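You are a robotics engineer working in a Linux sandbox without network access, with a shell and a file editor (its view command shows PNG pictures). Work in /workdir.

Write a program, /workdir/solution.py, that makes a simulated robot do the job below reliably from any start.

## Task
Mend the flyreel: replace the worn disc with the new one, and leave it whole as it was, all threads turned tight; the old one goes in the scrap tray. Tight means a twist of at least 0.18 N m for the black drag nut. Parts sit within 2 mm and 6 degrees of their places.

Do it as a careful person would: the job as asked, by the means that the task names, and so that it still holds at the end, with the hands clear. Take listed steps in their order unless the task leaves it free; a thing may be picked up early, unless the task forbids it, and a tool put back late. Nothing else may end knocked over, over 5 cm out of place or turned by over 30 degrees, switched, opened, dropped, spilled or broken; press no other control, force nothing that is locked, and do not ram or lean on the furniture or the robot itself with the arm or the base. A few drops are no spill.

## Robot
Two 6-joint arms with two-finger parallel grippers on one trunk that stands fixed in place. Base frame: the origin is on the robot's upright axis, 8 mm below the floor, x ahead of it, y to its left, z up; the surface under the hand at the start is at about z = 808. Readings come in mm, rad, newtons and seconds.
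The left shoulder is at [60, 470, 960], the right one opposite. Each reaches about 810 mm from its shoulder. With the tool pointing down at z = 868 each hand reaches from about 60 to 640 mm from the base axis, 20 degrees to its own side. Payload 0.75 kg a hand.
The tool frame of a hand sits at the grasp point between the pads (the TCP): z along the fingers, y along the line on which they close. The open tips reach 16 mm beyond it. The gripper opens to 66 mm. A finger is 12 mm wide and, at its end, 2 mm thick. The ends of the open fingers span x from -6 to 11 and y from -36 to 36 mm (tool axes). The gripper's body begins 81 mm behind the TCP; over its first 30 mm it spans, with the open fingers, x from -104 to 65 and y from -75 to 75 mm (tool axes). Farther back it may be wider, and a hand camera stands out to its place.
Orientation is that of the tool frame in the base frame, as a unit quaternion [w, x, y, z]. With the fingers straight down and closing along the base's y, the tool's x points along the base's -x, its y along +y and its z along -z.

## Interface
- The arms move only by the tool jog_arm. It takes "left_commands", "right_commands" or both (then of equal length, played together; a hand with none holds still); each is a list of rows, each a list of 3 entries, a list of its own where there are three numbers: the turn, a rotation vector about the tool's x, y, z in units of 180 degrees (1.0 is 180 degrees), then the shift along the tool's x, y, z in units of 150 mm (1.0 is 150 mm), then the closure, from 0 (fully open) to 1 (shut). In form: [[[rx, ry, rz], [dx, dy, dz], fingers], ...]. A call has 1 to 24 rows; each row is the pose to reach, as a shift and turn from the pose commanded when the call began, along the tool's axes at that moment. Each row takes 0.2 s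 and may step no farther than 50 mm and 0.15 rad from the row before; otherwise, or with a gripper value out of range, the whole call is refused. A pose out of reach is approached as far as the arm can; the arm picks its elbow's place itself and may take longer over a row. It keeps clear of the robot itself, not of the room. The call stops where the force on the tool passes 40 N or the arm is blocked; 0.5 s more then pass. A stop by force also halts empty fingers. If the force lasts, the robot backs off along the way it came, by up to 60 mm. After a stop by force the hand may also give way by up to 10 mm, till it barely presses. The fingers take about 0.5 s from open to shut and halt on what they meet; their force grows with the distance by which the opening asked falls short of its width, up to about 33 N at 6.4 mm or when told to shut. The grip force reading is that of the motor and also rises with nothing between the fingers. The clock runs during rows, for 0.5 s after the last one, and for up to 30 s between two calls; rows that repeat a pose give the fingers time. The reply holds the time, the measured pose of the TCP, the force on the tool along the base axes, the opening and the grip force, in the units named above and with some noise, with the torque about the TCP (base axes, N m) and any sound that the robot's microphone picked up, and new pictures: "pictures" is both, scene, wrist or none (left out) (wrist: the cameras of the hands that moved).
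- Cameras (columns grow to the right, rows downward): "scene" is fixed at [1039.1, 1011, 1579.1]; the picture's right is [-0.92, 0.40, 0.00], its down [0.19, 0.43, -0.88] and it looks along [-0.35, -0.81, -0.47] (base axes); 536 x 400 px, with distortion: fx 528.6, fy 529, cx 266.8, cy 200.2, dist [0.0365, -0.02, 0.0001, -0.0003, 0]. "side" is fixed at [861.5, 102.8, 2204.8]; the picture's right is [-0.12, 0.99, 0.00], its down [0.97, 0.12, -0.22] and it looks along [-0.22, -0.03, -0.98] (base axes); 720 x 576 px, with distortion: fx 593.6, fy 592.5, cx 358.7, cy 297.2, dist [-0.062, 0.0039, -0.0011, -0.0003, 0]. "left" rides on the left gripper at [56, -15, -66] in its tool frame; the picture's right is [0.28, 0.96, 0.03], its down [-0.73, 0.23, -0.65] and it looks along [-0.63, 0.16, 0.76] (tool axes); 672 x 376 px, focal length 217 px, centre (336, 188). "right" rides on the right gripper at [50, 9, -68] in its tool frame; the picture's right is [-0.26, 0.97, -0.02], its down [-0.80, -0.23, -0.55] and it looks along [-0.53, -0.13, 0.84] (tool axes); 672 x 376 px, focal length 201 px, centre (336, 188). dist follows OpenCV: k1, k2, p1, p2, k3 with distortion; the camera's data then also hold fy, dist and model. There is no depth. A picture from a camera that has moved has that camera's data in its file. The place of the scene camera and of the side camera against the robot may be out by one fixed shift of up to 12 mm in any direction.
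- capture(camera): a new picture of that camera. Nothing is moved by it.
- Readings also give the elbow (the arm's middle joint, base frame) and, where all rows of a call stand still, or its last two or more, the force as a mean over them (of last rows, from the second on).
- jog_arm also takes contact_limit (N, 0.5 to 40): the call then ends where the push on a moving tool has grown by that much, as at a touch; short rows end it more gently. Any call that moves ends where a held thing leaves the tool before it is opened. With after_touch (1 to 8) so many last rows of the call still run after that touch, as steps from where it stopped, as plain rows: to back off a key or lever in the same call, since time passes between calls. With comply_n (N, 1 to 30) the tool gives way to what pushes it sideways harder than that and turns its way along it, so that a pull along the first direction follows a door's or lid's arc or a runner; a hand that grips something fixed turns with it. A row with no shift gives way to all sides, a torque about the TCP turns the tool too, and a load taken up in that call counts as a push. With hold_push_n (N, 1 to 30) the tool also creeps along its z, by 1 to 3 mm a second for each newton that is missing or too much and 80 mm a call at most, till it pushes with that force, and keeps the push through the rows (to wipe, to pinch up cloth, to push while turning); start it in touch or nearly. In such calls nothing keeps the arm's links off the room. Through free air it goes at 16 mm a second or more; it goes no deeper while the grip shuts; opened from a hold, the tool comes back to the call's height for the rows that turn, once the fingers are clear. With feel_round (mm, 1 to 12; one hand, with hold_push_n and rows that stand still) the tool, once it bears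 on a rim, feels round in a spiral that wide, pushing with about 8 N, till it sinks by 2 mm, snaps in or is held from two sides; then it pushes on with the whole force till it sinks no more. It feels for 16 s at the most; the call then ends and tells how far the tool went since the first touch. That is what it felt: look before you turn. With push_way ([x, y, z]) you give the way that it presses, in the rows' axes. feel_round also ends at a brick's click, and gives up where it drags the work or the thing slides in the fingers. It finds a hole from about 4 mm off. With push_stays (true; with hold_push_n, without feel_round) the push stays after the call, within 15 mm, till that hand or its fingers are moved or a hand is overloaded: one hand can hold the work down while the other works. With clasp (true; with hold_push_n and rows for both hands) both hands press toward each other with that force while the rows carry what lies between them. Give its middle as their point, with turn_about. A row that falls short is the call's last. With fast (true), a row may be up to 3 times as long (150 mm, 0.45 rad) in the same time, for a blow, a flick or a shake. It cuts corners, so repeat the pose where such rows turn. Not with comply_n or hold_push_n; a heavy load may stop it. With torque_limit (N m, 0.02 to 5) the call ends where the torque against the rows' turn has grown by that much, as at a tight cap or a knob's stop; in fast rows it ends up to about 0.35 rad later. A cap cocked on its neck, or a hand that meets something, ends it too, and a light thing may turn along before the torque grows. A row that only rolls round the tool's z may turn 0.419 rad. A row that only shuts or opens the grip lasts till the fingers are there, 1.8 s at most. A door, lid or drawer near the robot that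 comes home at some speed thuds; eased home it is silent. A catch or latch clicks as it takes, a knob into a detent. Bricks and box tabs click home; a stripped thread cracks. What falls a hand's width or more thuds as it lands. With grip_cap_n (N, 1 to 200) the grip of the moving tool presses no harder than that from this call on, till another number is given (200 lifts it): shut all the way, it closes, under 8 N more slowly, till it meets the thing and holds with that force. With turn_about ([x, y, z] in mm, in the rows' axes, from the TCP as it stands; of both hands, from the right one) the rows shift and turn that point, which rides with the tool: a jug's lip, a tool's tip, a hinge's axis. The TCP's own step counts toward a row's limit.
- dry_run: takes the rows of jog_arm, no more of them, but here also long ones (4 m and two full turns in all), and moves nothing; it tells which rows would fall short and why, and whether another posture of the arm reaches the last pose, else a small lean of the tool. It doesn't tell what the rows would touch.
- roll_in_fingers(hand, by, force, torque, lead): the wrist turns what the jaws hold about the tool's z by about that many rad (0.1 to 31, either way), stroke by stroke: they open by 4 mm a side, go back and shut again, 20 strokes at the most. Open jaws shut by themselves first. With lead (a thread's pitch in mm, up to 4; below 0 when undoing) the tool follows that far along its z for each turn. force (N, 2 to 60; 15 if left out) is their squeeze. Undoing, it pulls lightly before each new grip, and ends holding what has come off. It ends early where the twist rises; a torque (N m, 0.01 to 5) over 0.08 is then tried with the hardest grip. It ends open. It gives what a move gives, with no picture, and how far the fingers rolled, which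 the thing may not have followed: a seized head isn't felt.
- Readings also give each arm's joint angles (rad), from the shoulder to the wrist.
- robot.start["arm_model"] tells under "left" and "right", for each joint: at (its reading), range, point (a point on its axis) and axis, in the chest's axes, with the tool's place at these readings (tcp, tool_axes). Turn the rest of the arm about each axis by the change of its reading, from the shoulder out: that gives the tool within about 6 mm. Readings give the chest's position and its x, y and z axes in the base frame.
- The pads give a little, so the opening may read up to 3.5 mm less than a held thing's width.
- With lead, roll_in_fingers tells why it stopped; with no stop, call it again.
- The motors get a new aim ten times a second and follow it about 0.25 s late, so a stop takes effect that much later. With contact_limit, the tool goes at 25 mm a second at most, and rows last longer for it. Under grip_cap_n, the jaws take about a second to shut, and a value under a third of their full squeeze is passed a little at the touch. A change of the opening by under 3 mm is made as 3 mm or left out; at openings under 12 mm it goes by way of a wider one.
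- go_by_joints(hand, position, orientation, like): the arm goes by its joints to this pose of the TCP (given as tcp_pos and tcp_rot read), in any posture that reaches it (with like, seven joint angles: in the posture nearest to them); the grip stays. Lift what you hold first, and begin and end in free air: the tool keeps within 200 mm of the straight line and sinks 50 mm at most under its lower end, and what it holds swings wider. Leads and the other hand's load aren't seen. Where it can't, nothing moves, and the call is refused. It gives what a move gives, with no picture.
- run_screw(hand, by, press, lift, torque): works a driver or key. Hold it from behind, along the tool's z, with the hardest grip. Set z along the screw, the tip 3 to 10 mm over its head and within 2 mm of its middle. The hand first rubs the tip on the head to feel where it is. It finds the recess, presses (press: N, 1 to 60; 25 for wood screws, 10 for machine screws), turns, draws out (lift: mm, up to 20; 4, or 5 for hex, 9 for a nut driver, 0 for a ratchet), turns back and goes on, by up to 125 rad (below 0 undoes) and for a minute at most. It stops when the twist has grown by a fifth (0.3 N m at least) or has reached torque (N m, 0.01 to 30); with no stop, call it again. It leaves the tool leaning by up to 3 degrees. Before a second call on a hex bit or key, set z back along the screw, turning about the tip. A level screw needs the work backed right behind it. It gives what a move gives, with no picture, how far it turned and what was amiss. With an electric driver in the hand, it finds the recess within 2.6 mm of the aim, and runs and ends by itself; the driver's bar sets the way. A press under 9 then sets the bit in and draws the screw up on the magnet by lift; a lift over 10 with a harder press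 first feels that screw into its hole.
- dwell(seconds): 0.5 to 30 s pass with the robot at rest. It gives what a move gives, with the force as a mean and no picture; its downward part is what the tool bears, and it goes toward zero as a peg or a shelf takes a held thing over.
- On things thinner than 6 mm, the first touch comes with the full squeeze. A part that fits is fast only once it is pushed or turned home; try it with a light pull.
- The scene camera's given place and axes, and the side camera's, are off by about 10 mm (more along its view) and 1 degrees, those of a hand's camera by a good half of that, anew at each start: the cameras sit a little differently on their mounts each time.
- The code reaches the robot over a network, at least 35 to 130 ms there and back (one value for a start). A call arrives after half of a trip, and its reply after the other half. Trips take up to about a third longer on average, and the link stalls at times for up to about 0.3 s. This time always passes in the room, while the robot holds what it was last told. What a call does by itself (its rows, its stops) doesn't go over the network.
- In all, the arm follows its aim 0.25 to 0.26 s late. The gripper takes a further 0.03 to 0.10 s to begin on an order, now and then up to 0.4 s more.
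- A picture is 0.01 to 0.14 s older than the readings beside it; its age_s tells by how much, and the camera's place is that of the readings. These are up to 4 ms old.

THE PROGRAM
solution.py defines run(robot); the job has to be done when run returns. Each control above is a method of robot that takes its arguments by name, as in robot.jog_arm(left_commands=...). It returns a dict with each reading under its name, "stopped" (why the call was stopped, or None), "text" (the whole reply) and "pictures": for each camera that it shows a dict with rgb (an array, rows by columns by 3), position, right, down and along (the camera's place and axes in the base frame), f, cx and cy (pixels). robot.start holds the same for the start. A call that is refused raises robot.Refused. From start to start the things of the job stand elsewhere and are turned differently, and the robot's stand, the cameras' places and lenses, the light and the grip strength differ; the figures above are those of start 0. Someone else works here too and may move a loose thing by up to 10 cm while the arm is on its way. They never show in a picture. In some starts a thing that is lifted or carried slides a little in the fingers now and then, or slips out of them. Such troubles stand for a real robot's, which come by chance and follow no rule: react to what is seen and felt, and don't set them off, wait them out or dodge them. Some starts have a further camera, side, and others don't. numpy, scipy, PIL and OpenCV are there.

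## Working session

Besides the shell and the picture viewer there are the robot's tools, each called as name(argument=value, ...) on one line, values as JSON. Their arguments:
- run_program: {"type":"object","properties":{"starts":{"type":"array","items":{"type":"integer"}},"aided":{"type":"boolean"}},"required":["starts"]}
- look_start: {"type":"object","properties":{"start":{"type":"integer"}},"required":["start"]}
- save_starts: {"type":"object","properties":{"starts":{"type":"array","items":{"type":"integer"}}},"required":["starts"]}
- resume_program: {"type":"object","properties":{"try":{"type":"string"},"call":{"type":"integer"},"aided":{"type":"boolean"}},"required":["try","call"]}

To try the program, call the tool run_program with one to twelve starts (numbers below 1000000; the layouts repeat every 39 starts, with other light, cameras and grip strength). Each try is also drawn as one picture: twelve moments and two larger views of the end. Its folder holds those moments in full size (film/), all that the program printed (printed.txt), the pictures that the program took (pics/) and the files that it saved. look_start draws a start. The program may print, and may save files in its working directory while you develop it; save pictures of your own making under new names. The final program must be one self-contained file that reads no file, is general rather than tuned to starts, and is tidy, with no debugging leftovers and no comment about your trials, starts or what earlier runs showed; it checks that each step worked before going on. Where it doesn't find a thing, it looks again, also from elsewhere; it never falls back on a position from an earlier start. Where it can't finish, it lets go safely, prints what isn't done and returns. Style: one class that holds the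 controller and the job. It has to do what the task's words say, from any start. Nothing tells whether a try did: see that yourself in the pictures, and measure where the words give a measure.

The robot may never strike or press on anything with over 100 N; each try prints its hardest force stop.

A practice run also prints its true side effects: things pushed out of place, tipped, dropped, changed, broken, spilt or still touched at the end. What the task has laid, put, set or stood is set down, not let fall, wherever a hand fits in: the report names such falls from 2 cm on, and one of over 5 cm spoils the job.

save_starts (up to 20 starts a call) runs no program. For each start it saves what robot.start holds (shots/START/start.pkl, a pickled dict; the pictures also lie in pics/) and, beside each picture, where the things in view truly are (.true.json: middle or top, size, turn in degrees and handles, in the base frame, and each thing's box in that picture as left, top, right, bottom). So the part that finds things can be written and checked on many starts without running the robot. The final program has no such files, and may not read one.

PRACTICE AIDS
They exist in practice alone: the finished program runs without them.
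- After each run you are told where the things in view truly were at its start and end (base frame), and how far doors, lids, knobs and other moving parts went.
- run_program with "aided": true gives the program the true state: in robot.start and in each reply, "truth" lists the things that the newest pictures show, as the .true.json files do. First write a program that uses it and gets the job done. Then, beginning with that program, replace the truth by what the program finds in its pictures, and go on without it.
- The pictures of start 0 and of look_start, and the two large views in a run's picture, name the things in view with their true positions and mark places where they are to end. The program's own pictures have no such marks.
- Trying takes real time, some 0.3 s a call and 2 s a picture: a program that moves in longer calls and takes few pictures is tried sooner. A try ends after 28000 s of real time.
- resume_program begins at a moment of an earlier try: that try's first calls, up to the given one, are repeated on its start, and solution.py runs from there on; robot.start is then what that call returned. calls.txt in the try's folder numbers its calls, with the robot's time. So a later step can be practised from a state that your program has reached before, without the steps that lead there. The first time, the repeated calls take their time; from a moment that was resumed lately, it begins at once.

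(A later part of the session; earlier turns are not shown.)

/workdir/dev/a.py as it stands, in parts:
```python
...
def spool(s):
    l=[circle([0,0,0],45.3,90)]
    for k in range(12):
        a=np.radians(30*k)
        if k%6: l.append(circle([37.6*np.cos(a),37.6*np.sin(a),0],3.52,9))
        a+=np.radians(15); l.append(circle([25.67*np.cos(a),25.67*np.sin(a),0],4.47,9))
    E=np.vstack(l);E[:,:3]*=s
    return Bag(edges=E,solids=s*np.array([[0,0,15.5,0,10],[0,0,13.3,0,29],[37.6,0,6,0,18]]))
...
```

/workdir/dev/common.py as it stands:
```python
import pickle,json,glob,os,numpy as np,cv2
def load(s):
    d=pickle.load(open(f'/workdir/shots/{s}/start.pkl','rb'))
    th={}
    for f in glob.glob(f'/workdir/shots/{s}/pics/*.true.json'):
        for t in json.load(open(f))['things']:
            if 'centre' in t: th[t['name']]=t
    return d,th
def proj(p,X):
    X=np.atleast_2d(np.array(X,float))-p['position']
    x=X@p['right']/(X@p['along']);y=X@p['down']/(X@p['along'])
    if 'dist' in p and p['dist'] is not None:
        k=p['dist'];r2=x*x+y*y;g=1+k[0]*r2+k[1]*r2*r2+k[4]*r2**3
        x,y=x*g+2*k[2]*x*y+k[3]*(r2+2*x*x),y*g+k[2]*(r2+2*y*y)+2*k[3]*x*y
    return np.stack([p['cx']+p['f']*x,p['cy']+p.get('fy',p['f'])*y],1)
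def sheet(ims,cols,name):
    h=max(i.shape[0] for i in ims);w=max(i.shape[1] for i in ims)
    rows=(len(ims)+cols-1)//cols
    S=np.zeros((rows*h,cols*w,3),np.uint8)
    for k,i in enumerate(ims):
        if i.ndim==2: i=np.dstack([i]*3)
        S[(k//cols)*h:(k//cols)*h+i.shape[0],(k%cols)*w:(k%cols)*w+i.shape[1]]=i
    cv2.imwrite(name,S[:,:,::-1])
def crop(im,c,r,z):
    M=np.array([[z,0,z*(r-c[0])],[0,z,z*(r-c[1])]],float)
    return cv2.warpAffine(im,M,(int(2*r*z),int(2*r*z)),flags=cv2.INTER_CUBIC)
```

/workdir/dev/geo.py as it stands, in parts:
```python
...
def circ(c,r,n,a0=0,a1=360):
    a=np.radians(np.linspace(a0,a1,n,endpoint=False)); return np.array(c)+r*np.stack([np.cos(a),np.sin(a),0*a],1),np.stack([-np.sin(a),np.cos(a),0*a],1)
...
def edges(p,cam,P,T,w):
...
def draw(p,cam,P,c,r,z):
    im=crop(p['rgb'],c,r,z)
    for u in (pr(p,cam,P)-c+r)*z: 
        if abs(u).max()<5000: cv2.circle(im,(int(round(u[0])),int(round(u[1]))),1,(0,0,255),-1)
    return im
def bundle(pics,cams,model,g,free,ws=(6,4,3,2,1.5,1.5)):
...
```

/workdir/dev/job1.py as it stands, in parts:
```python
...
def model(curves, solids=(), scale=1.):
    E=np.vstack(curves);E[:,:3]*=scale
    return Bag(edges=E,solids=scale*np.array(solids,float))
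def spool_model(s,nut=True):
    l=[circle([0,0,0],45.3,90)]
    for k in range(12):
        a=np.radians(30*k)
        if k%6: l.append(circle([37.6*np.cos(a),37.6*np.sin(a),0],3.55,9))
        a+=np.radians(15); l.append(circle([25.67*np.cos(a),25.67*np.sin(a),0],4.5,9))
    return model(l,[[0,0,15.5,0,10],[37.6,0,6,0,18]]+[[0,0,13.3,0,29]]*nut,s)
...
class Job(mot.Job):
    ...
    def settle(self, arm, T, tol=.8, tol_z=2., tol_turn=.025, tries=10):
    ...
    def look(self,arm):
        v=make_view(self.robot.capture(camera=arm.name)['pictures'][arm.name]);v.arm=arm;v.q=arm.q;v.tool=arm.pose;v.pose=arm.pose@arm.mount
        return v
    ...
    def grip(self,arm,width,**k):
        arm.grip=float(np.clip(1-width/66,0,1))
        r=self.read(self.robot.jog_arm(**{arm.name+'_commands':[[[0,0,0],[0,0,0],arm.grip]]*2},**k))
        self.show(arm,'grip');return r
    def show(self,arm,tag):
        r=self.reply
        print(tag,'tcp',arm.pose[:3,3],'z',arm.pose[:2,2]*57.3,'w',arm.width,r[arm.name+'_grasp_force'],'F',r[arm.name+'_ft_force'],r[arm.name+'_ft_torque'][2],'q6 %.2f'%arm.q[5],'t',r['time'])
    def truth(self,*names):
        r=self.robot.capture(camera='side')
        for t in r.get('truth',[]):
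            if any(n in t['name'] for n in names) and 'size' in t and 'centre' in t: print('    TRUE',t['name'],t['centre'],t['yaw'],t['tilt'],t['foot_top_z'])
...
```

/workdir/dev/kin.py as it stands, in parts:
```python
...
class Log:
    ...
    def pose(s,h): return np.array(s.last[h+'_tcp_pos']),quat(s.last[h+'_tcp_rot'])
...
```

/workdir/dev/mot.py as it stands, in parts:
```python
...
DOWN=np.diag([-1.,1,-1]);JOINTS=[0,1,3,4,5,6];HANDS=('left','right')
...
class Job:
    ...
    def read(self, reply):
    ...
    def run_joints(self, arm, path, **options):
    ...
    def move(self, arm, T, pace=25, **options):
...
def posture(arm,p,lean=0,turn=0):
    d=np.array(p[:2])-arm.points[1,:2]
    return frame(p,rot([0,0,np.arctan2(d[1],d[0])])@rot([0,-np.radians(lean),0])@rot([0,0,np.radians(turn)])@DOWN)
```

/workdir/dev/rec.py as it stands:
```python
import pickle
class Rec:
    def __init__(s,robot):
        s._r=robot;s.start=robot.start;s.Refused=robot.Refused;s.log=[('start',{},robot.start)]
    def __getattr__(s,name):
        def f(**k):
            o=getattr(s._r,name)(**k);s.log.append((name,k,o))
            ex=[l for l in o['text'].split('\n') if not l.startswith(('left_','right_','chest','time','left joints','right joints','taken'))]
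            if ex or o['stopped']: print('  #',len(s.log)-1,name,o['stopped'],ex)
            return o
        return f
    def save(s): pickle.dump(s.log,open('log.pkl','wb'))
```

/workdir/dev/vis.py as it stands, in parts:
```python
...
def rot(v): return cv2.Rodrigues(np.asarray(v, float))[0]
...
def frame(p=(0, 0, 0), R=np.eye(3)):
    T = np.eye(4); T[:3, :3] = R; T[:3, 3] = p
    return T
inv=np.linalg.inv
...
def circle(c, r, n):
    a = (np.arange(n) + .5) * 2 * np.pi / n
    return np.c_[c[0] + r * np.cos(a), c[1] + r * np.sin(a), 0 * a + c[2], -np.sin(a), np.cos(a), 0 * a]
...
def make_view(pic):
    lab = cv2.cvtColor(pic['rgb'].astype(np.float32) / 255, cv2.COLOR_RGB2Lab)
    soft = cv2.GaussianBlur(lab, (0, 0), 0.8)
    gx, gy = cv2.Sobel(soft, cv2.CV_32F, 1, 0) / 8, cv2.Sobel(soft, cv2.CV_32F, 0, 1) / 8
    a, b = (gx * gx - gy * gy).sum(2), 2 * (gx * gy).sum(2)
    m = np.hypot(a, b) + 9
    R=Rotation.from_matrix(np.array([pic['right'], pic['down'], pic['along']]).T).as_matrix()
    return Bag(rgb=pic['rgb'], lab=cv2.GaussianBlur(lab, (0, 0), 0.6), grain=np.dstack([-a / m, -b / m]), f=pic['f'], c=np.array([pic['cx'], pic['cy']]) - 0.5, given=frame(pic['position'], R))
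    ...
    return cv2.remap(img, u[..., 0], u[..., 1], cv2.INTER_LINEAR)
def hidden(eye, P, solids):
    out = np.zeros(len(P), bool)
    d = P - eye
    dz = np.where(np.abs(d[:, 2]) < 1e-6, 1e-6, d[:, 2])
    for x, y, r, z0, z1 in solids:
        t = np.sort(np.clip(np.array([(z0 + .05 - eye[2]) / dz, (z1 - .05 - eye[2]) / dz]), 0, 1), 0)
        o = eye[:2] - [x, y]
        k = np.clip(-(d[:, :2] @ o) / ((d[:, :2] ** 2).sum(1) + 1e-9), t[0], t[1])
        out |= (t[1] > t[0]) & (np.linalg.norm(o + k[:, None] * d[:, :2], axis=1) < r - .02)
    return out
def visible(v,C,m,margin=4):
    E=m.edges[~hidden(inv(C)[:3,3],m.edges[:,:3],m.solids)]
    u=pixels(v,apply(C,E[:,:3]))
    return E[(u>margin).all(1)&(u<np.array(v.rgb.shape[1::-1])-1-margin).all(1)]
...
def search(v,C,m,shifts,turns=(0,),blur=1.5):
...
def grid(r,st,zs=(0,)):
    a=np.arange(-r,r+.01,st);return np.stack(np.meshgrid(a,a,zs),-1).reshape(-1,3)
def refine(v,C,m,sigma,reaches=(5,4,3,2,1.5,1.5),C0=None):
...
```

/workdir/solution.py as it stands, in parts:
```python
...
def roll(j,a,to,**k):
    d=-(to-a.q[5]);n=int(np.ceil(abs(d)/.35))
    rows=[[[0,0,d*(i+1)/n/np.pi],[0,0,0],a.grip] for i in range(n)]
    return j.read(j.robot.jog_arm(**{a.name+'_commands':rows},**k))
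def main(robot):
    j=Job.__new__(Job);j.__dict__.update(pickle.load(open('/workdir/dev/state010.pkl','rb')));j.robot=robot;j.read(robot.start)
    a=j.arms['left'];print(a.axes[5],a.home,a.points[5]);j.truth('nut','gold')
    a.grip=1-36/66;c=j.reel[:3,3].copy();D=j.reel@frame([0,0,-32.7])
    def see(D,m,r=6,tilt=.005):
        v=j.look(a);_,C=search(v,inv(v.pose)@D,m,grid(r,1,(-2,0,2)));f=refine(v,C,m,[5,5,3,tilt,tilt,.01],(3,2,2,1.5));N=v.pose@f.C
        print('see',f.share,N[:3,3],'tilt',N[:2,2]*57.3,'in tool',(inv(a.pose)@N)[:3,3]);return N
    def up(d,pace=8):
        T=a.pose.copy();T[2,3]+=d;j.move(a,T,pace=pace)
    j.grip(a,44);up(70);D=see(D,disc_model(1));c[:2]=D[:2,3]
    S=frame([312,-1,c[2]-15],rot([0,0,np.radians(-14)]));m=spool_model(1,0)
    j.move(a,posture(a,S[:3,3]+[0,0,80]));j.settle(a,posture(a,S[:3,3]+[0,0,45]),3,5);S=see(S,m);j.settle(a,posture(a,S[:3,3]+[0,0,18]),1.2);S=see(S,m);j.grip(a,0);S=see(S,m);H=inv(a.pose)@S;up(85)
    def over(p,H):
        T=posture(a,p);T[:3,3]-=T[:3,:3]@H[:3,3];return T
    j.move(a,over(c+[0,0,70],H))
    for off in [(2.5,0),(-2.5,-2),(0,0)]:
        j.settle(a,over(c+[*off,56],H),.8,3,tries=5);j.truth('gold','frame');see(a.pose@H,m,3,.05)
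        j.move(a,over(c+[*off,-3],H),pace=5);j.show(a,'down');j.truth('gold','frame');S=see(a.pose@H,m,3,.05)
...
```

View /workdir/v/a.png

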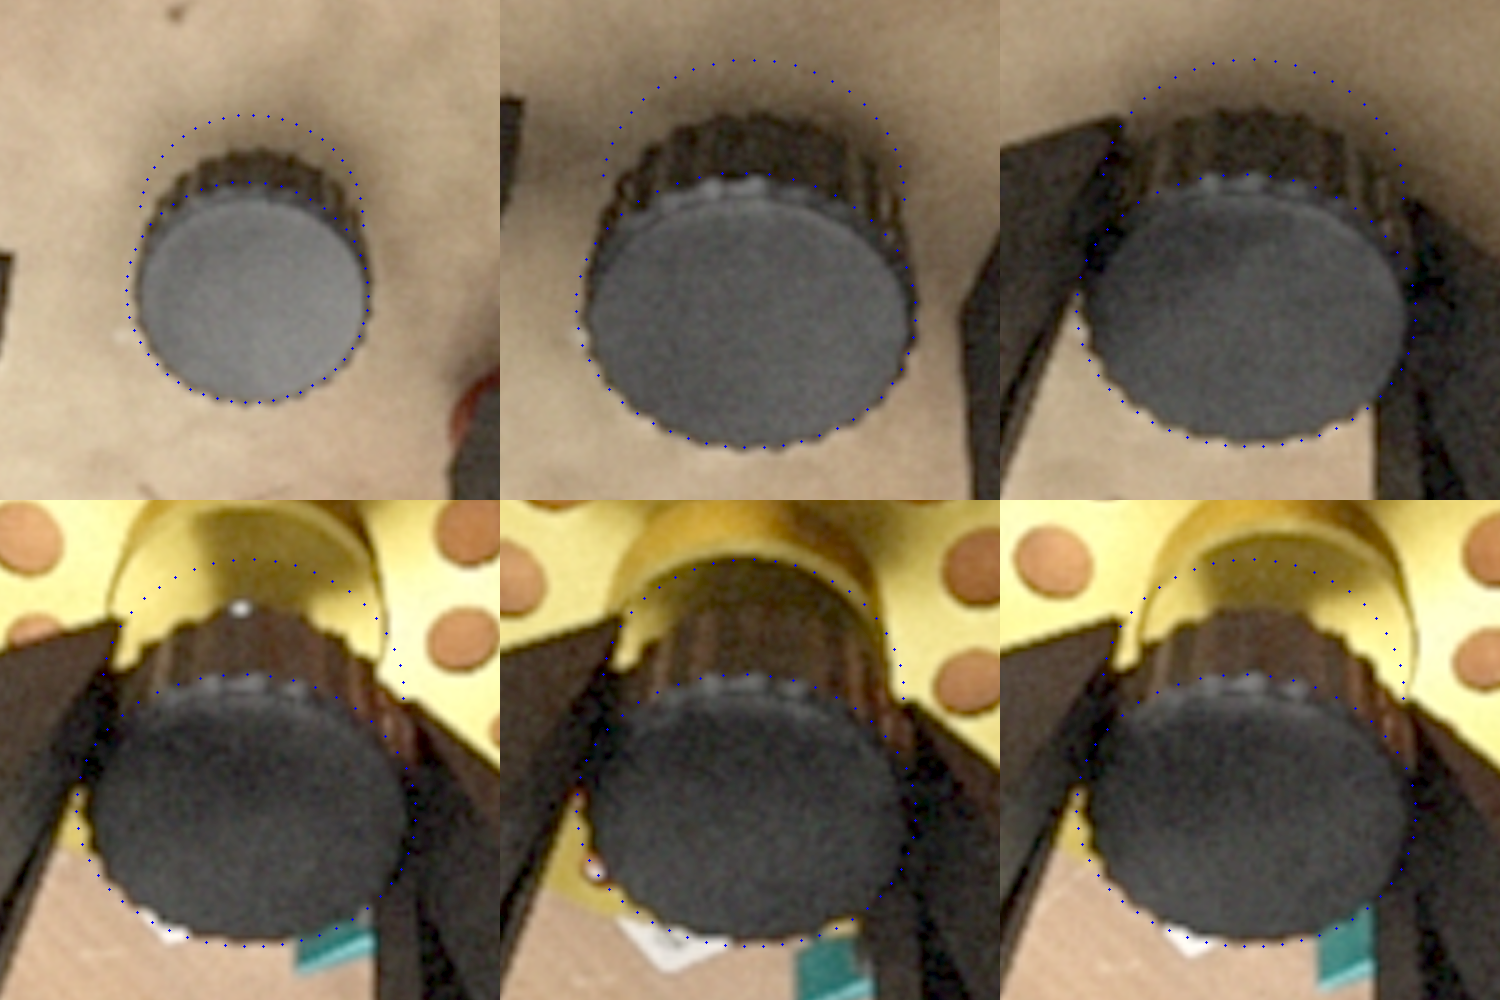

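```bash
cd /workdir; cat > dev/g.py <<'E'
import sys;sys.path.insert(0,'/workdir/dev')
import pickle,job1,geo
from job1 import *
from common import *
np.set_printoptions(suppress=True,linewidth=250,precision=2)
for run,s0 in (('005_start0',0),('005_start4',4),('005_start14',14)):
    l=pickle.load(open(f'runs/{run}/log.pkl','rb'));d,t=load(s0);sp=t['gold fly spool'];sc=t['fly reel frame']['size'][0]/113
    print(run,sc,t['black drag nut'],sp['foot_top_z'],t['new disc']['foot_top_z'])
    R=frame(sp['centre'][:2]+[sp['foot_top_z'][1]-18.3*sc],rot([0,0,np.radians(sp['yaw'])]));pics=[];cs=[]
    for n,k,r in l[1:]:
        for h,p in r.get('pictures',{}).items():
            if h not in HANDS: continue
            v=make_view(p);m=spool_model(sc)
            if np.linalg.norm(v.given[:3,3]-R[:3,3])>190: continue
            try:
                _,C=search(v,inv(v.given)@R,m,grid(30,2,range(-15,16,5)),np.radians([-5,0,5]));f=refine(v,C,m,[20,20,20,.1,.1,.1],(4,3,3,2,2,1.5,1.5))
            except Exception: continue
            if f.share>.88: T=inv(f.C);pics.append(p);cs.append((T[:3,3]/sc,T[:3,:3]))
    top=(t['black drag nut']['foot_top_z'][1]-R[2,3])/sc
    g=dict(zt=0,R=45.3,yaw=0,ro=37.6,ho=3.55,ri=25.67,hi=4.5,ai=15,r0=13.1,r1=13.1,z0=top-12.5,z1=top-1.4)
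    c0=list(cs)
    def mod(g,i):
        a=np.degrees(np.arctan2(*c0[i][0][1::-1]))
        return geo.cat(geo.spool(g)+[geo.circ([0,0,g['z0']],g['r0'],40,a-70,a+70),geo.circ([0,0,g['z1']],g['r1'],60,a+85,a+275)])
    g,cs=geo.bundle(pics,cs,mod,g,['r0','r1','z0','z1'],(4,3,2,2));print(len(pics),'top',top)
    if s0==0: sheet([geo.draw(p,c,mod(g,i)[0],geo.pr(p,c,np.array([[0,0,20.]]))[0],35,5) for i,(p,c) in enumerate(zip(pics,cs))][:8],4,'v/a.png')
E
python dev/g.py
```

```text
005_start0 1.0 {'name': 'black drag nut', 'centre': [427.0, 38.0, 872.0], 'size': [27.0, 27.0, 18.0], 'yaw': -47.0, 'tilt': 0, 'foot_top_z': [863.0, 881.0], 'box': [248, 150, 260, 167]} [823.0, 869.0] [808.0, 825.0]
med 0.04710510347959053 {'r0': 12.67, 'r1': 12.91, 'z0': 18.36, 'z1': 29.56}
16 top 30.299999999999955
005_start4 1.0265486725663717 {'name': 'black drag nut', 'centre': [389.0, -11.0, 871.0], 'size': [27.0, 27.0, 19.0], 'yaw': -96.0, 'tilt': 0, 'foot_top_z': [861.0, 880.0], 'box': [175, 101, 209, 131]} [819.0, 867.0] [804.0, 821.0]
med 0.2340284101778517 {'r0': 12.76, 'r1': 12.92, 'z0': 19.48, 'z1': 30.52}
14 top 30.96379310344823
005_start14 0.9734513274336283 {'name': 'black drag nut', 'centre': [427.0, -11.0, 871.0], 'size': [26.0, 26.0, 18.0], 'yaw': -11.0, 'tilt': 0, 'foot_top_z': [862.0, 880.0], 'box': [204, 149, 221, 153]} [824.0, 869.0] [810.0, 825.0]
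med 0.23598739927110507 {'r0': 12.72, 'r1': 12.93, 'z0': 17.72, 'z1': 28.85}
9 top 29.59999999999996
```

View /workdir/v/a.png

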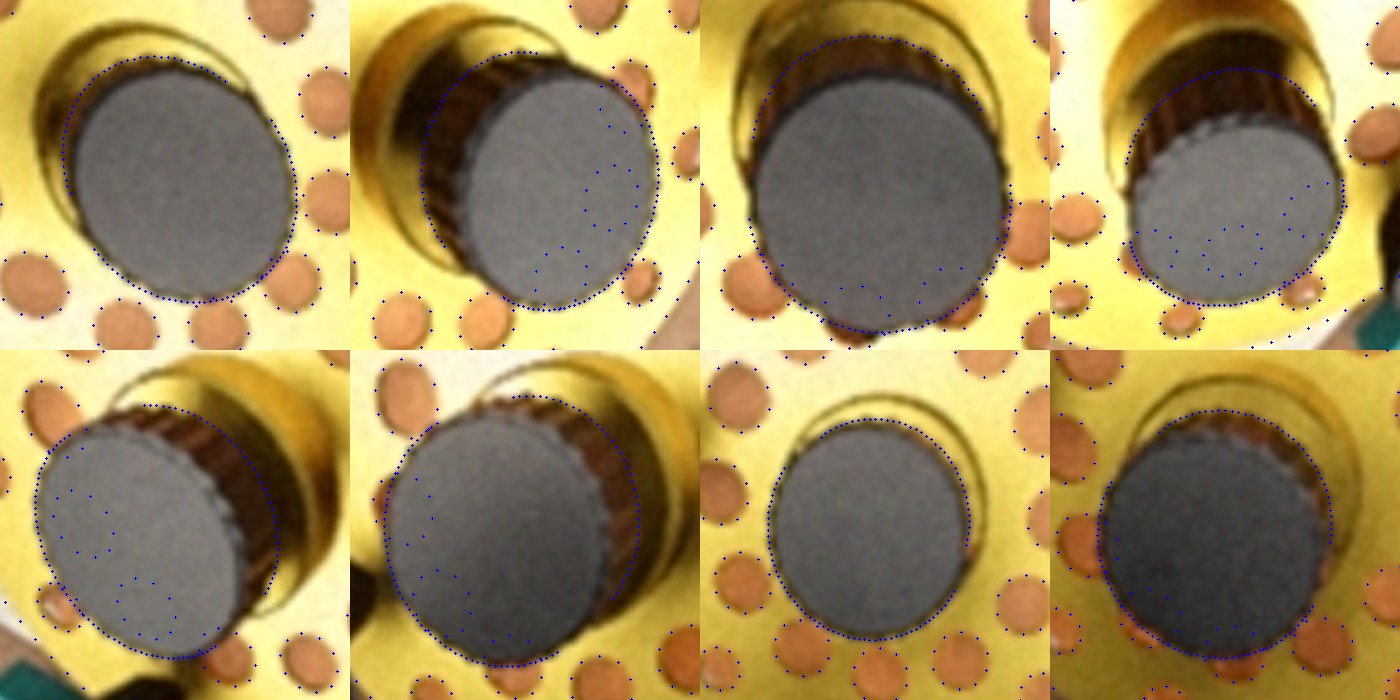

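```bash
cd /workdir; grep -n "42[89]\.\|43[0-3]\." runs/018_start0/calls.txt; cat >> dev/job1.py <<'E'
def nut_model(s):
    m=model([circle([0,0,17.5],12.92,60),circle([0,0,6.3],12.72,60)],[[0,0,12.6,6.3,17.5]],s);m.outline=True;return m
E
python - <<'E'
s=open('dev/vis.py').read()
s=s.replace("def hidden(eye, P, solids):","def hidden(eye, P, solids, depth=1):").replace("]), 0, 1), 0)","]), 0, depth), 0)").replace("m.edges[:,:3],m.solids)]","m.edges[:,:3],m.solids,2 if hasattr(m,'outline') else 1)]")
open('dev/vis.py','w').write(s)
s=open('solution.py').read()
s=s.replace("def see(D,m,r=6,tilt=.005)","def see(D,m,r=6,tilt=.005,sz=3)").replace("grid(r,1,(-2,0,2))","grid(r,1,(-2,0,2) if sz>1 else (0,))").replace("[5,5,3,tilt","[5,5,sz,tilt")
i=s.index("    j.grip(a,44);up(70)")
s=s[:i]+'''    a.grip=1-42/66;ms=spool_model(1,0);S=see(j.reel,ms);c=S[:3,3].copy()
    def over(p,H):
        T=posture(a,p);T[:3,3]-=T[:3,:3]@H[:3,3];return T
    N=frame([308.5,111.5,c[2]-42.2]);m=nut_model(1)
    j.move(a,posture(a,N[:3,3]+[0,0,110]));j.settle(a,posture(a,N[:3,3]+[0,0,55]),3,5);N=see(N,m,sz=.1);j.settle(a,posture(a,N[:3,3]+[0,0,22]),1.2);N=see(N,m,sz=.1);j.grip(a,0);N=see(N,m,2,sz=.1);H=inv(a.pose)@N;up(85)
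    j.move(a,over(c+[0,0,40],H))
    for off in [(1.5,0),(-1.5,0),(0,2),(0,-2),(1,1),(-1,-1),(0,0)]:
        j.settle(a,over(c+[*off,27],H),.8,3,tries=5);see(a.pose@H,m,1,.01,1)
        j.move(a,over(c+[*off,10],H),pace=3);j.show(a,'down');j.truth('nut','gold');S=see(S,spool_model(1),3);print('REL',off,(a.pose@H)[:3,3]-S[:3,3],'moved',S[:3,3]-c);c[:2]=S[:2,3]
        if off!=(0,0): j.move(a,over(c+[0,0,30],H),pace=6)
    if ((a.pose@H)[:3,3]-S[:3,3])[2]>18.5: return
    for i in range(8):
        j.run_joints(a,[a.q])
        j.grip(a,38);roll(j,a,2.8)
        T=a.pose.copy();T[:3,3]=c+[0,0,37-.8*i];x=T[:3,0];T[:3,:3]=rot([0,0,np.arctan2(-x[1],-x[0])])@DOWN
        j.settle(a,T,1.5,2.5);j.grip(a,0,grip_cap_n=8)
        roll(j,a,-2.8,torque_limit=.15);j.show(a,'rolled');j.truth('nut','gold')
        if j.reply['stopped']: break
'''
open('solution.py','w').write(s)
E
```

```text
396:396 428.1 s jog_arm
397:397 430.3 s jog_arm
398:398 430.5 s capture
399:399 432.3 s jog_arm
```

resume_program(try="018_start0", call=397, aided=true)

```text
start 0: the program ran to its end; ended at 563 s after 110 calls; force stops 0; side effects: fly nut is still touched; picture: runs/019_start0/film.png
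truly, at the start (base frame, mm): new disc middle [408.0, -153.0, 817.0], turned -52.0 degrees; gold fly spool middle [427.0, 38.0, 846.0], turned -2.0 degrees; black drag nut middle [427.0, 38.0, 872.0], turned -47.0 degrees; scrap tray top [395.0, 160.0, 812.0], turned -93.0 degrees; scrap tray middle [395.0, 160.0, 820.0], turned -93.0 degrees; fly reel frame middle [434.0, 38.0, 843.0], turned 178.0 degrees; pliers middle [576.0, 136.0, 816.0], turned -95.0 degrees; sponge middle [611.0, -90.0, 825.0]; reel clicker button middle [693.0, -19.0, 1028.0], slid to -0.0 (shut 0.0, open 12.0); marker pen middle [552.0, -389.0, 818.0], turned -88.0 degrees; driver battery middle [679.0, -337.0, 839.0], turned -97.0 degrees
truly, at the end (base frame, mm): new disc middle [408.0, -153.0, 817.0], turned -52.0 degrees; gold fly spool middle [431.0, 31.0, 854.0], turned -1.0 degrees; black drag nut middle [434.0, 27.0, 878.0], turned 68.0 degrees; scrap tray top [398.0, 162.0, 812.0], turned -92.0 degrees; fly reel frame middle [438.0, 32.0, 850.0], turned -179.0 degrees; scrap tray middle [398.0, 162.0, 820.0], turned -92.0 degrees; pliers middle [576.0, 136.0, 816.0], turned -95.0 degrees; sponge middle [611.0, -90.0, 825.0]; reel clicker button middle [693.0, -19.0, 1028.0], slid to -0.0 (shut 0.0, open 12.0); star reel clamp middle [785.0, 68.0, 916.0], turned to 0.0 degrees (shut 0.0, open 90.0); reel spool middle [790.0, -23.0, 985.0], turned to 0.0 degrees (shut 0.0, open 360.0); big game fishing reel middle [807.0, -23.0, 985.0], turned -92.0 degrees; wing reel clamp middle [779.0, -107.0, 908.0], turned to 0.0 degrees (shut 0.0, open 90.0); marker pen middle [552.0, -389.0, 818.0], turned -88.0 degrees; brass hose clip middle [832.0, 127.0, 825.0], turned -55.0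 degrees; power switch middle [590.0, -508.0, 899.0], turned to -0.0 degrees (shut 0.0, open 48.0)
truly, parts that move: reel clicker button slides from 0 (shut) to 12 (open) mm: -0 at the start, -0 to -0 on the way, -0 at the end; star reel clamp turns from 0 (shut) to 90 (open) degrees: 0 at the start, 0 to 0 on the way, 0 at the end; wing reel clamp turns from 0 (shut) to 90 (open) degrees: 0 at the start, 0 to 0 on the way, 0 at the end; reel spool turns from 0 (shut) to 360 (open) degrees: 0 at the start, 0 to 0 on the way, 0 at the end; power switch turns from 0 (shut) to 48 (open) degrees: -0 at the start, -0 to -0 on the way, -0 at the end
```

```bash
cd /workdir; cat $(ls -d runs/* | tail -1)/out.txt | tail -n +7 | grep -v "gold\|^settle" | cut -c1-200
```

```text
see 0.9154929577464789 [428.   34.7 849. ] tilt [ 0.1 -0.1] in tool [-0.8  0.1 75.1]
see 0.7575757575757576 [309.7 111.2 806.9] tilt [0. 0.] in tool [-1.7  0.7 56.5]
see 0.5074626865671642 [309.8 111.  806.9] tilt [-0.  0.] in tool [-0.6  0.6 22.8]
grip tcp [309.  111.2 828.7] z [-0.1  0. ] w 25.2 33.6 F [2.6, -3.3, 6.1] -0.08 q6 0.07 t 436.9
see 0.5373134328358209 [309.5 110.5 806.9] tilt [-0.   0.1] in tool [-1.   0.1 21.8]
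see 0.4925373134328358 [429.9  34.9 876.7] tilt [-0.  -0.2] in tool [-0.6  0.2 21.3]
down tcp [427.7  34.9 886.6] z [ 0.3 -0.2] w 25.2 32.5 F [13.1, -14.2, 7.1] 0.04 q6 0.08 t 444.5
    TRUE black drag nut [425.0, 36.0, 876.0] -119.0 0 [867.0, 885.0]
see 0.6746987951807228 [427.9  35.  849.4] tilt [ 0.2 -0.2] in tool [ 0.1  0.2 37.2]
REL (1.5, 0) [ 0.6 -0.8 15.4] moved [-0.   0.3  0.4]
see 0.5223880597014925 [426.3  35.4 873.8] tilt [0.2 0.1] in tool [-0.6  0.3 21.3]
down tcp [425.9  36.1 886.7] z [-0.1  0.3] w 25.2 32.5 F [-7.1, 8.9, 6.9] 0.06 q6 0.08 t 449.4
    TRUE black drag nut [423.0, 37.0, 876.0] -119.0 0 [867.0, 885.0]
see 0.6454183266932271 [426.3  36.1 849.5] tilt [ 0.1 -0.3] in tool [-0.5  0.3 37.2]
REL (-1.5, 0) [ 0.1 -0.5 15.5] moved [-1.6  1.1  0.5]
see 0.5223880597014925 [426.7  38.2 878.5] tilt [ 0.1 -0.3] in tool [-0.9  0.3 21.6]
down tcp [427.4  39.3 891. ] z [ 0.8 -0.3] w 25.2 32.5 F [10.6, -12.5, 10.1] 0.0 q6 0.08 t 455.4
    TRUE black drag nut [425.0, 40.0, 880.0] -119.0 1 [871.0, 890.0]
see 0.6414342629482072 [426.4  36.  849.3] tilt [ 0.1 -0.2] in tool [-1.4 -3.2 41.7]
REL (0, 2) [ 2.   2.6 19.9] moved [ 0.1 -0.1  0.3]
see 0.5223880597014925 [426.1  34.2 874.4] tilt [ 0.2 -0.1] in tool [-0.9  0.2 21.5]
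down tcp [426.   35.9 886.6] z [ 0.1 -0.2] w 25.2 32.9 F [7.9, -8.0, 5.0] 0.05 q6 0.08 t 459.3
    TRUE black drag nut [423.0, 37.0, 876.0] -119.0 0 [867.0, 885.0]
see 0.676 [426.5  35.8 849.5] tilt [ 0.2 -0.2] in tool [-0.3  0.4 37.2]
REL (0, -2) [ 0.2 -0.7 15.4] moved [ 0.1 -0.2  0.4]
see 0.40298507462686567 [428.1  36.5 878.2] tilt [-0.8 -0.5] in tool [-0.8  0.3 21.5]
down tcp [426.3  36.6 886.4] z [0.5 0. ] w 25.2 33.4 F [7.2, -8.7, 15.7] 0.04 q6 0.08 t 465.4
    TRUE black drag nut [424.0, 38.0, 876.0] -119.0 0 [867.0, 885.0]
see 0.66 [426.5  36.2 849.3] tilt [ 0.3 -0.2] in tool [-0.1 -0.4 37.1]
REL (1, 1) [ 0.7 -0.3 15.4] moved [-0.1  0.4  0.3]
see 0.5223880597014925 [425.4  34.6 878.4] tilt [0.3 0.5] in tool [-0.8  0.2 21.4]
down tcp [424.5  35.3 890.7] z [ 0.5 -0.4] w 25.2 33.0 F [5.1, -6.4, 18.6] 0.02 q6 0.09 t 471.4
    TRUE black drag nut [422.0, 36.0, 880.0] -119.0 0 [871.0, 889.0]
see 0.6324110671936759 [428.   37.2 849.2] tilt [ 0.3 -0.3] in tool [-0.3  3.9 41.5]
REL (-1, -1) [-2.6 -2.8 19.7] moved [1.5 1.  0.2]
see 0.5074626865671642 [428.   36.8 876.1] tilt [ 0.1 -0.3] in tool [-1.   0.3 21.7]
down tcp [426.9  37.8 886.5] z [0.1 0.1] w 25.2 33.0 F [13.2, -16.7, 5.2] 0.03 q6 0.08 t 478.5
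    TRUE black drag nut [424.0, 39.0, 876.0] -119.0 0 [867.0, 885.0]
see 0.66 [427.3  37.5 849.5] tilt [ 0.4 -0.1] in tool [-0.5 -0.  36.9]
REL (0, 0) [ 0.4 -0.3 15.2] moved [-0.7  0.3  0.5]
grip tcp [426.8  38.1 884. ] z [0.2 0.2] w 38.4 0.1 F [10.4, -12.7, 1.8] 0.01 q6 0.08 t 480.7
grip tcp [426.8  37.5 882.5] z [ 0.  -0.1] w 26.0 8.3 F [3.5, -4.8, 0.9] 0.03 q6 2.80 t 486.7
rolled tcp [426.3  38.5 881.8] z [-0.  -0.1] w 26.0 8.8 F [11.8, -13.5, 2.8] 0.01 q6 -2.79 t 490.9
    TRUE black drag nut [423.0, 40.0, 875.0] -79.0 0 [866.0, 884.0]
grip tcp [425.6  39.3 881.8] z [-0.2  0.2] w 38.0 0.0 F [-1.6, 2.1, -3.3] 0.0 q6 -2.80 t 492.8
grip tcp [427.6  37.6 884.6] z [ 0.5 -0. ] w 26.0 8.8 F [6.9, -8.8, 1.4] 0.0 q6 2.80 t 499.4
rolled tcp [428.5  39.4 883.4] z [0.5 0.1] w 26.0 9.3 F [1.3, -2.0, 0.7] -0.01 q6 -2.79 t 503.8
    TRUE black drag nut [425.0, 41.0, 874.0] -40.0 0 [865.0, 883.0]
grip tcp [428.3  39.3 883.4] z [0.5 0.1] w 38.0 0.1 F [3.2, -3.1, -1.0] 0.02 q6 -2.80 t 505.9
grip tcp [426.9  38.7 880.5] z [ 0.2 -0. ] w 25.6 8.0 F [0.2, 1.3, 0.1] -0.01 q6 2.79 t 512.5
rolled tcp [426.6  39.4 881.9] z [0.  0.1] w 25.6 7.8 F [-7.9, 9.2, 0.0] 0.03 q6 -2.79 t 516.2
    TRUE black drag nut [423.0, 41.0, 875.0] 1.0 1 [866.0, 885.0]
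grip tcp [426.2  38.3 881.9] z [ 0.1 -0. ] w 37.6 0.0 F [5.9, -6.4, -0.3] -0.01 q6 -2.79 t 518.4
grip tcp [426.3  38.3 882.8] z [-0.  -0.1] w 25.6 8.2 F [-7.2, 7.9, 0.4] -0.01 q6 2.79 t 523.9
rolled tcp [426.3  37.9 881.8] z [-0.1 -0.3] w 25.6 8.6 F [2.0, -2.2, 0.0] -0.02 q6 -2.79 t 527.7
    TRUE black drag nut [423.0, 40.0, 873.0] 43.0 0 [864.0, 882.0]
grip tcp [426.1  37.8 881.9] z [-0.1 -0.3] w 37.6 0.0 F [-1.6, 2.4, -3.2] -0.02 q6 -2.79 t 529.8
grip tcp [427.1  38.2 881.3] z [ 0.3 -0.1] w 25.6 8.8 F [5.0, -4.7, 0.8] -0.03 q6 2.80 t 536.4
rolled tcp [427.9  37.5 883.8] z [ 0.4 -0.3] w 25.6 8.1 F [3.0, -2.7, -0.6] 0.03 q6 -2.79 t 540.2
    TRUE black drag nut [425.0, 39.0, 875.0] 85.0 3 [865.0, 884.0]
grip tcp [427.8  37.4 883.8] z [ 0.4 -0.3] w 37.6 0.0 F [-0.7, -0.1, -1.3] 0.03 q6 -2.80 t 542.1
grip tcp [427.9  36.7 883.8] z [ 0.5 -0.5] w 26.0 8.8 F [0.4, -0.6, 0.2] 0.0 q6 2.79 t 547.7
rolled tcp [427.8  37.  883.6] z [ 0.5 -0.4] w 26.0 8.7 F [5.5, -7.3, 0.8] 0.04 q6 -2.78 t 551.5
    TRUE black drag nut [425.0, 38.0, 871.0] 126.0 0 [862.0, 880.0]
grip tcp [427.8  37.6 883.4] z [ 0.4 -0.3] w 38.0 0.1 F [-3.8, 4.9, -1.9] 0.04 q6 -2.80 t 553.4
grip tcp [427.9  37.6 882.5] z [ 0.5 -0.3] w 26.0 8.1 F [5.5, -5.9, -0.5] -0.01 q6 2.80 t 559.0
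  # 109 jog_arm stopped in row 11 (left hand): the held thing left the tool; the commanded pose is now the measured one ['stopped in row 11 (left hand): the held thing left the tool; the commanded pos
rolled tcp [431.6  44.  888.4] z [0.4 0.1] w 0.0 6.2 F [-9.7, 11.9, 0.3] -0.02 q6 -0.37 t 562.7
    TRUE black drag nut [433.0, 27.0, 878.0] 68.0 10 [866.0, 890.0]
```

```bash
cd /workdir; tail -4 runs/019_start0/calls.txt; python - <<'E'
s=open('solution.py').read()
i=s.index("    a.grip=1-42/66")
s=s[:i]+'''    j.grip(a,0,grip_cap_n=200)
    for i in range(34):
        r=j.read(robot.jog_arm(left_commands=[[[0,0,(.15 if i<3 else .05)/np.pi],[0,0,0],1]]*3))
        print('%.3f'%a.q[5],r['left_ft_torque'][2],a.width,a.pose[:3,3],[(t['yaw'],t['tilt']) for t in robot.capture(camera='side')['truth'] if 'nut' in t['name'] or 'frame' in t['name']] if i%2 else '')
'''
open('solution.py','w').write(s)
E
```

```text
504 557.2 s jog_arm
505 559.0 s jog_arm
506 562.7 s jog_arm
507 562.8 s capture
```

resume_program(try="019_start0", call=505, aided=true)

```text
start 0: the program ran to its end; ended at 603 s after 53 calls; force stops 0; side effects: fly nut is still touched; picture: runs/020_start0/film.png
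truly, at the start (base frame, mm): new disc middle [408.0, -153.0, 817.0], turned -52.0 degrees; gold fly spool middle [427.0, 38.0, 846.0], turned -2.0 degrees; black drag nut middle [427.0, 38.0, 872.0], turned -47.0 degrees; scrap tray top [395.0, 160.0, 812.0], turned -93.0 degrees; scrap tray middle [395.0, 160.0, 820.0], turned -93.0 degrees; fly reel frame middle [434.0, 38.0, 843.0], turned 178.0 degrees; pliers middle [576.0, 136.0, 816.0], turned -95.0 degrees; sponge middle [611.0, -90.0, 825.0]; reel clicker button middle [693.0, -19.0, 1028.0], slid to -0.0 (shut 0.0, open 12.0); marker pen middle [552.0, -389.0, 818.0], turned -88.0 degrees; driver battery middle [679.0, -337.0, 839.0], turned -97.0 degrees
truly, at the end (base frame, mm): new disc middle [408.0, -153.0, 817.0], turned -52.0 degrees; gold fly spool middle [428.0, 41.0, 847.0], turned -8.0 degrees; black drag nut middle [429.0, 41.0, 872.0], turned 46.0 degrees; scrap tray top [398.0, 162.0, 812.0], turned -92.0 degrees; fly reel frame middle [435.0, 40.0, 844.0], turned 174.0 degrees; scrap tray middle [398.0, 162.0, 820.0], turned -92.0 degrees; pliers middle [576.0, 136.0, 816.0], turned -95.0 degrees; sponge middle [611.0, -90.0, 825.0]; reel clicker button middle [693.0, -19.0, 1028.0], slid to -0.0 (shut 0.0, open 12.0); star reel clamp middle [785.0, 68.0, 916.0], turned to 0.0 degrees (shut 0.0, open 90.0); wing reel clamp middle [779.0, -107.0, 908.0], turned to 0.0 degrees (shut 0.0, open 90.0); reel spool middle [790.0, -23.0, 985.0], turned to 0.0 degrees (shut 0.0, open 360.0); big game fishing reel middle [807.0, -23.0, 985.0], turned -92.0 degrees; marker pen middle [552.0, -389.0, 818.0], turned -88.0 degrees; brass hose clip middle [832.0, 127.0, 825.0], turned -55.0 degrees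; power switch middle [590.0, -508.0, 899.0], turned to -0.0 degrees (shut 0.0, open 48.0)
truly, parts that move: reel clicker button slides from 0 (shut) to 12 (open) mm: -0 at the start, -0 to -0 on the way, -0 at the end; star reel clamp turns from 0 (shut) to 90 (open) degrees: 0 at the start, 0 to 0 on the way, 0 at the end; reel spool turns from 0 (shut) to 360 (open) degrees: 0 at the start, 0 to 0 on the way, 0 at the end; wing reel clamp turns from 0 (shut) to 90 (open) degrees: 0 at the start, 0 to 0 on the way, 0 at the end; power switch turns from 0 (shut) to 48 (open) degrees: -0 at the start, -0 to -0 on the way, -0 at the end
```

```bash
cd /workdir; cat $(ls -d runs/* | tail -1)/out.txt | tail -n +7 | grep -v "gold\|^settle" | cut -c1-200
```

```text
grip tcp [427.9  37.2 883.4] z [ 0.5 -0.4] w 25.2 30.3 F [7.6, -7.7, -0.2] 0.02 q6 2.80 t 560.2
2.658 0.05 25.2 [428.1  37.8 882.7] 
2.510 0.05 25.2 [427.9  38.3 882.6] [(110.0, 0), (177.0, 0)]
2.356 0.03 25.2 [428.   38.1 882.6] 
2.314 0.06 25.2 [428.2  38.  882.6] [(99.0, 0), (177.0, 0)]
2.258 0.03 25.2 [429.1  37.6 883. ] 
2.204 0.09 25.2 [429.2  38.  883. ] [(92.0, 0), (177.0, 0)]
2.155 -0.01 25.2 [429.3  38.6 883.2] 
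2.110 0.1 25.2 [429.6  38.8 882.7] [(87.0, 0), (176.0, 0)]
2.065 0.11 25.2 [429.8  39.2 882.8] 
2.011 0.11 25.2 [429.8  39.  882.8] [(81.0, 0), (175.0, 0)]
1.969 0.13 25.2 [429.8  39.1 882.8] 
1.916 0.16 25.2 [430.3  40.5 882.7] [(76.0, 0), (174.0, 0)]
1.871 0.19 25.2 [430.4  40.4 882.7] 
1.826 0.18 25.2 [430.4  40.3 882.7] [(71.0, 0), (174.0, 0)]
1.778 0.22 25.2 [430.4  40.3 882.7] 
1.730 0.27 25.2 [430.4  40.3 882.7] [(66.0, 0), (174.0, 0)]
1.688 0.3 25.2 [430.5  40.3 882.5] 
1.637 0.34 25.2 [430.6  40.3 882.6] [(60.0, 0), (174.0, 0)]
1.593 0.37 25.2 [430.6  40.4 882.6] 
1.539 0.36 25.2 [430.5  40.  882.5] [(57.0, 0), (174.0, 0)]
1.489 0.29 25.2 [430.   40.2 882.3] 
1.433 0.28 25.2 [429.5  40.3 882.5] [(57.0, 0), (174.0, 0)]
1.381 0.26 25.2 [429.5  40.2 882.4] 
1.342 0.33 25.2 [429.6  40.2 882.4] [(56.0, 0), (174.0, 0)]
1.292 0.4 25.2 [429.6  40.2 882.4] 
1.246 0.4 25.2 [429.6  40.2 882.4] [(53.0, 0), (174.0, 0)]
1.201 0.46 25.2 [429.6  40.2 882.4] 
1.154 0.45 25.2 [429.4  40.1 882.4] [(49.0, 0), (174.0, 0)]
1.103 0.51 25.2 [429.4  40.1 882.4] 
1.054 0.46 25.2 [429.   40.1 882.4] [(46.0, 0), (174.0, 0)]
1.000 0.46 25.2 [428.4  39.9 882.3] 
0.932 0.2 25.2 [427.7  39.9 882.4] [(46.0, 0), (174.0, 0)]
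0.883 0.24 24.8 [427.3  40.1 882.5] 
0.836 0.3 24.8 [427.7  39.9 883.6] [(46.0, 1), (174.0, 1)]
```

```bash
cd /workdir; cat > solution.py <<'E'
import sys,pickle; sys.path.insert(0,'/workdir/dev')
from job1 import *
from rec import Rec
def run(robot):
    sys.stdout=open('out.txt','w',buffering=1)
    robot=Rec(robot)
    try: main(robot)
    finally: robot.save()
def main(robot):
    j=Job(robot)
    for h,s in (('left',1),('right',-1)):
        j.move(j.arms[h],frame([250,s*350,1080],DOWN),pace=35)
    for h,s in (('left',1),('right',-1)):
        a=j.arms[h]
        for x,lean in ((250,0),(350,5),(400,18)):
            j.move(a,frame([x,s*150,1080],rot([0,-np.radians(lean),0])@DOWN),pace=35);j.look(a)
        j.move(j.arms[h],frame([250,s*350,1080],DOWN),pace=35)
E
python -c "
import sys;sys.path.insert(0,'dev')
from common import *
print(set(tuple(load(s)[1]['scrap tray']['size']) for s in list(range(42))+list(range(500,511))))
print([(s,load(s)[1]['new disc']['size'][0]) for s in (0,39,78,117,507,1,40,508)])"
```

```text
{(96.0, 119.0, 23.0), (95.0, 118.0, 22.0), (98.0, 122.0, 22.0), (93.0, 120.0, 23.0), (94.0, 118.0, 23.0), (97.0, 122.0, 23.0), (99.0, 122.0, 22.0), (94.0, 120.0, 23.0), (95.0, 116.0, 24.0), (99.0, 123.0, 23.0), (96.0, 116.0, 23.0), (96.0, 125.0, 23.0), (93.0, 121.0, 24.0), (94.0, 124.0, 23.0), (97.0, 117.0, 23.0), (95.0, 118.0, 24.0), (93.0, 119.0, 24.0), (94.0, 119.0, 23.0), (99.0, 118.0, 23.0), (97.0, 123.0, 23.0), (96.0, 119.0, 24.0), (97.0, 125.0, 23.0), (98.0, 122.0, 23.0), (95.0, 118.0, 23.0), (99.0, 122.0, 23.0), (93.0, 118.0, 24.0), (96.0, 124.0, 23.0), (92.0, 124.0, 24.0), (94.0, 118.0, 24.0), (96.0, 125.0, 24.0), (100.0, 118.0, 24.0), (98.0, 124.0, 23.0), (93.0, 117.0, 22.0), (100.0, 123.0, 23.0), (97.0, 120.0, 23.0), (98.0, 117.0, 23.0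), (93.0, 122.0, 24.0)}
[(0, 64.0), (39, 64.0), (78, 64.0), (117, 64.0), (507, 64.0), (1, 63.0), (40, 63.0), (508, 63.0)]
```

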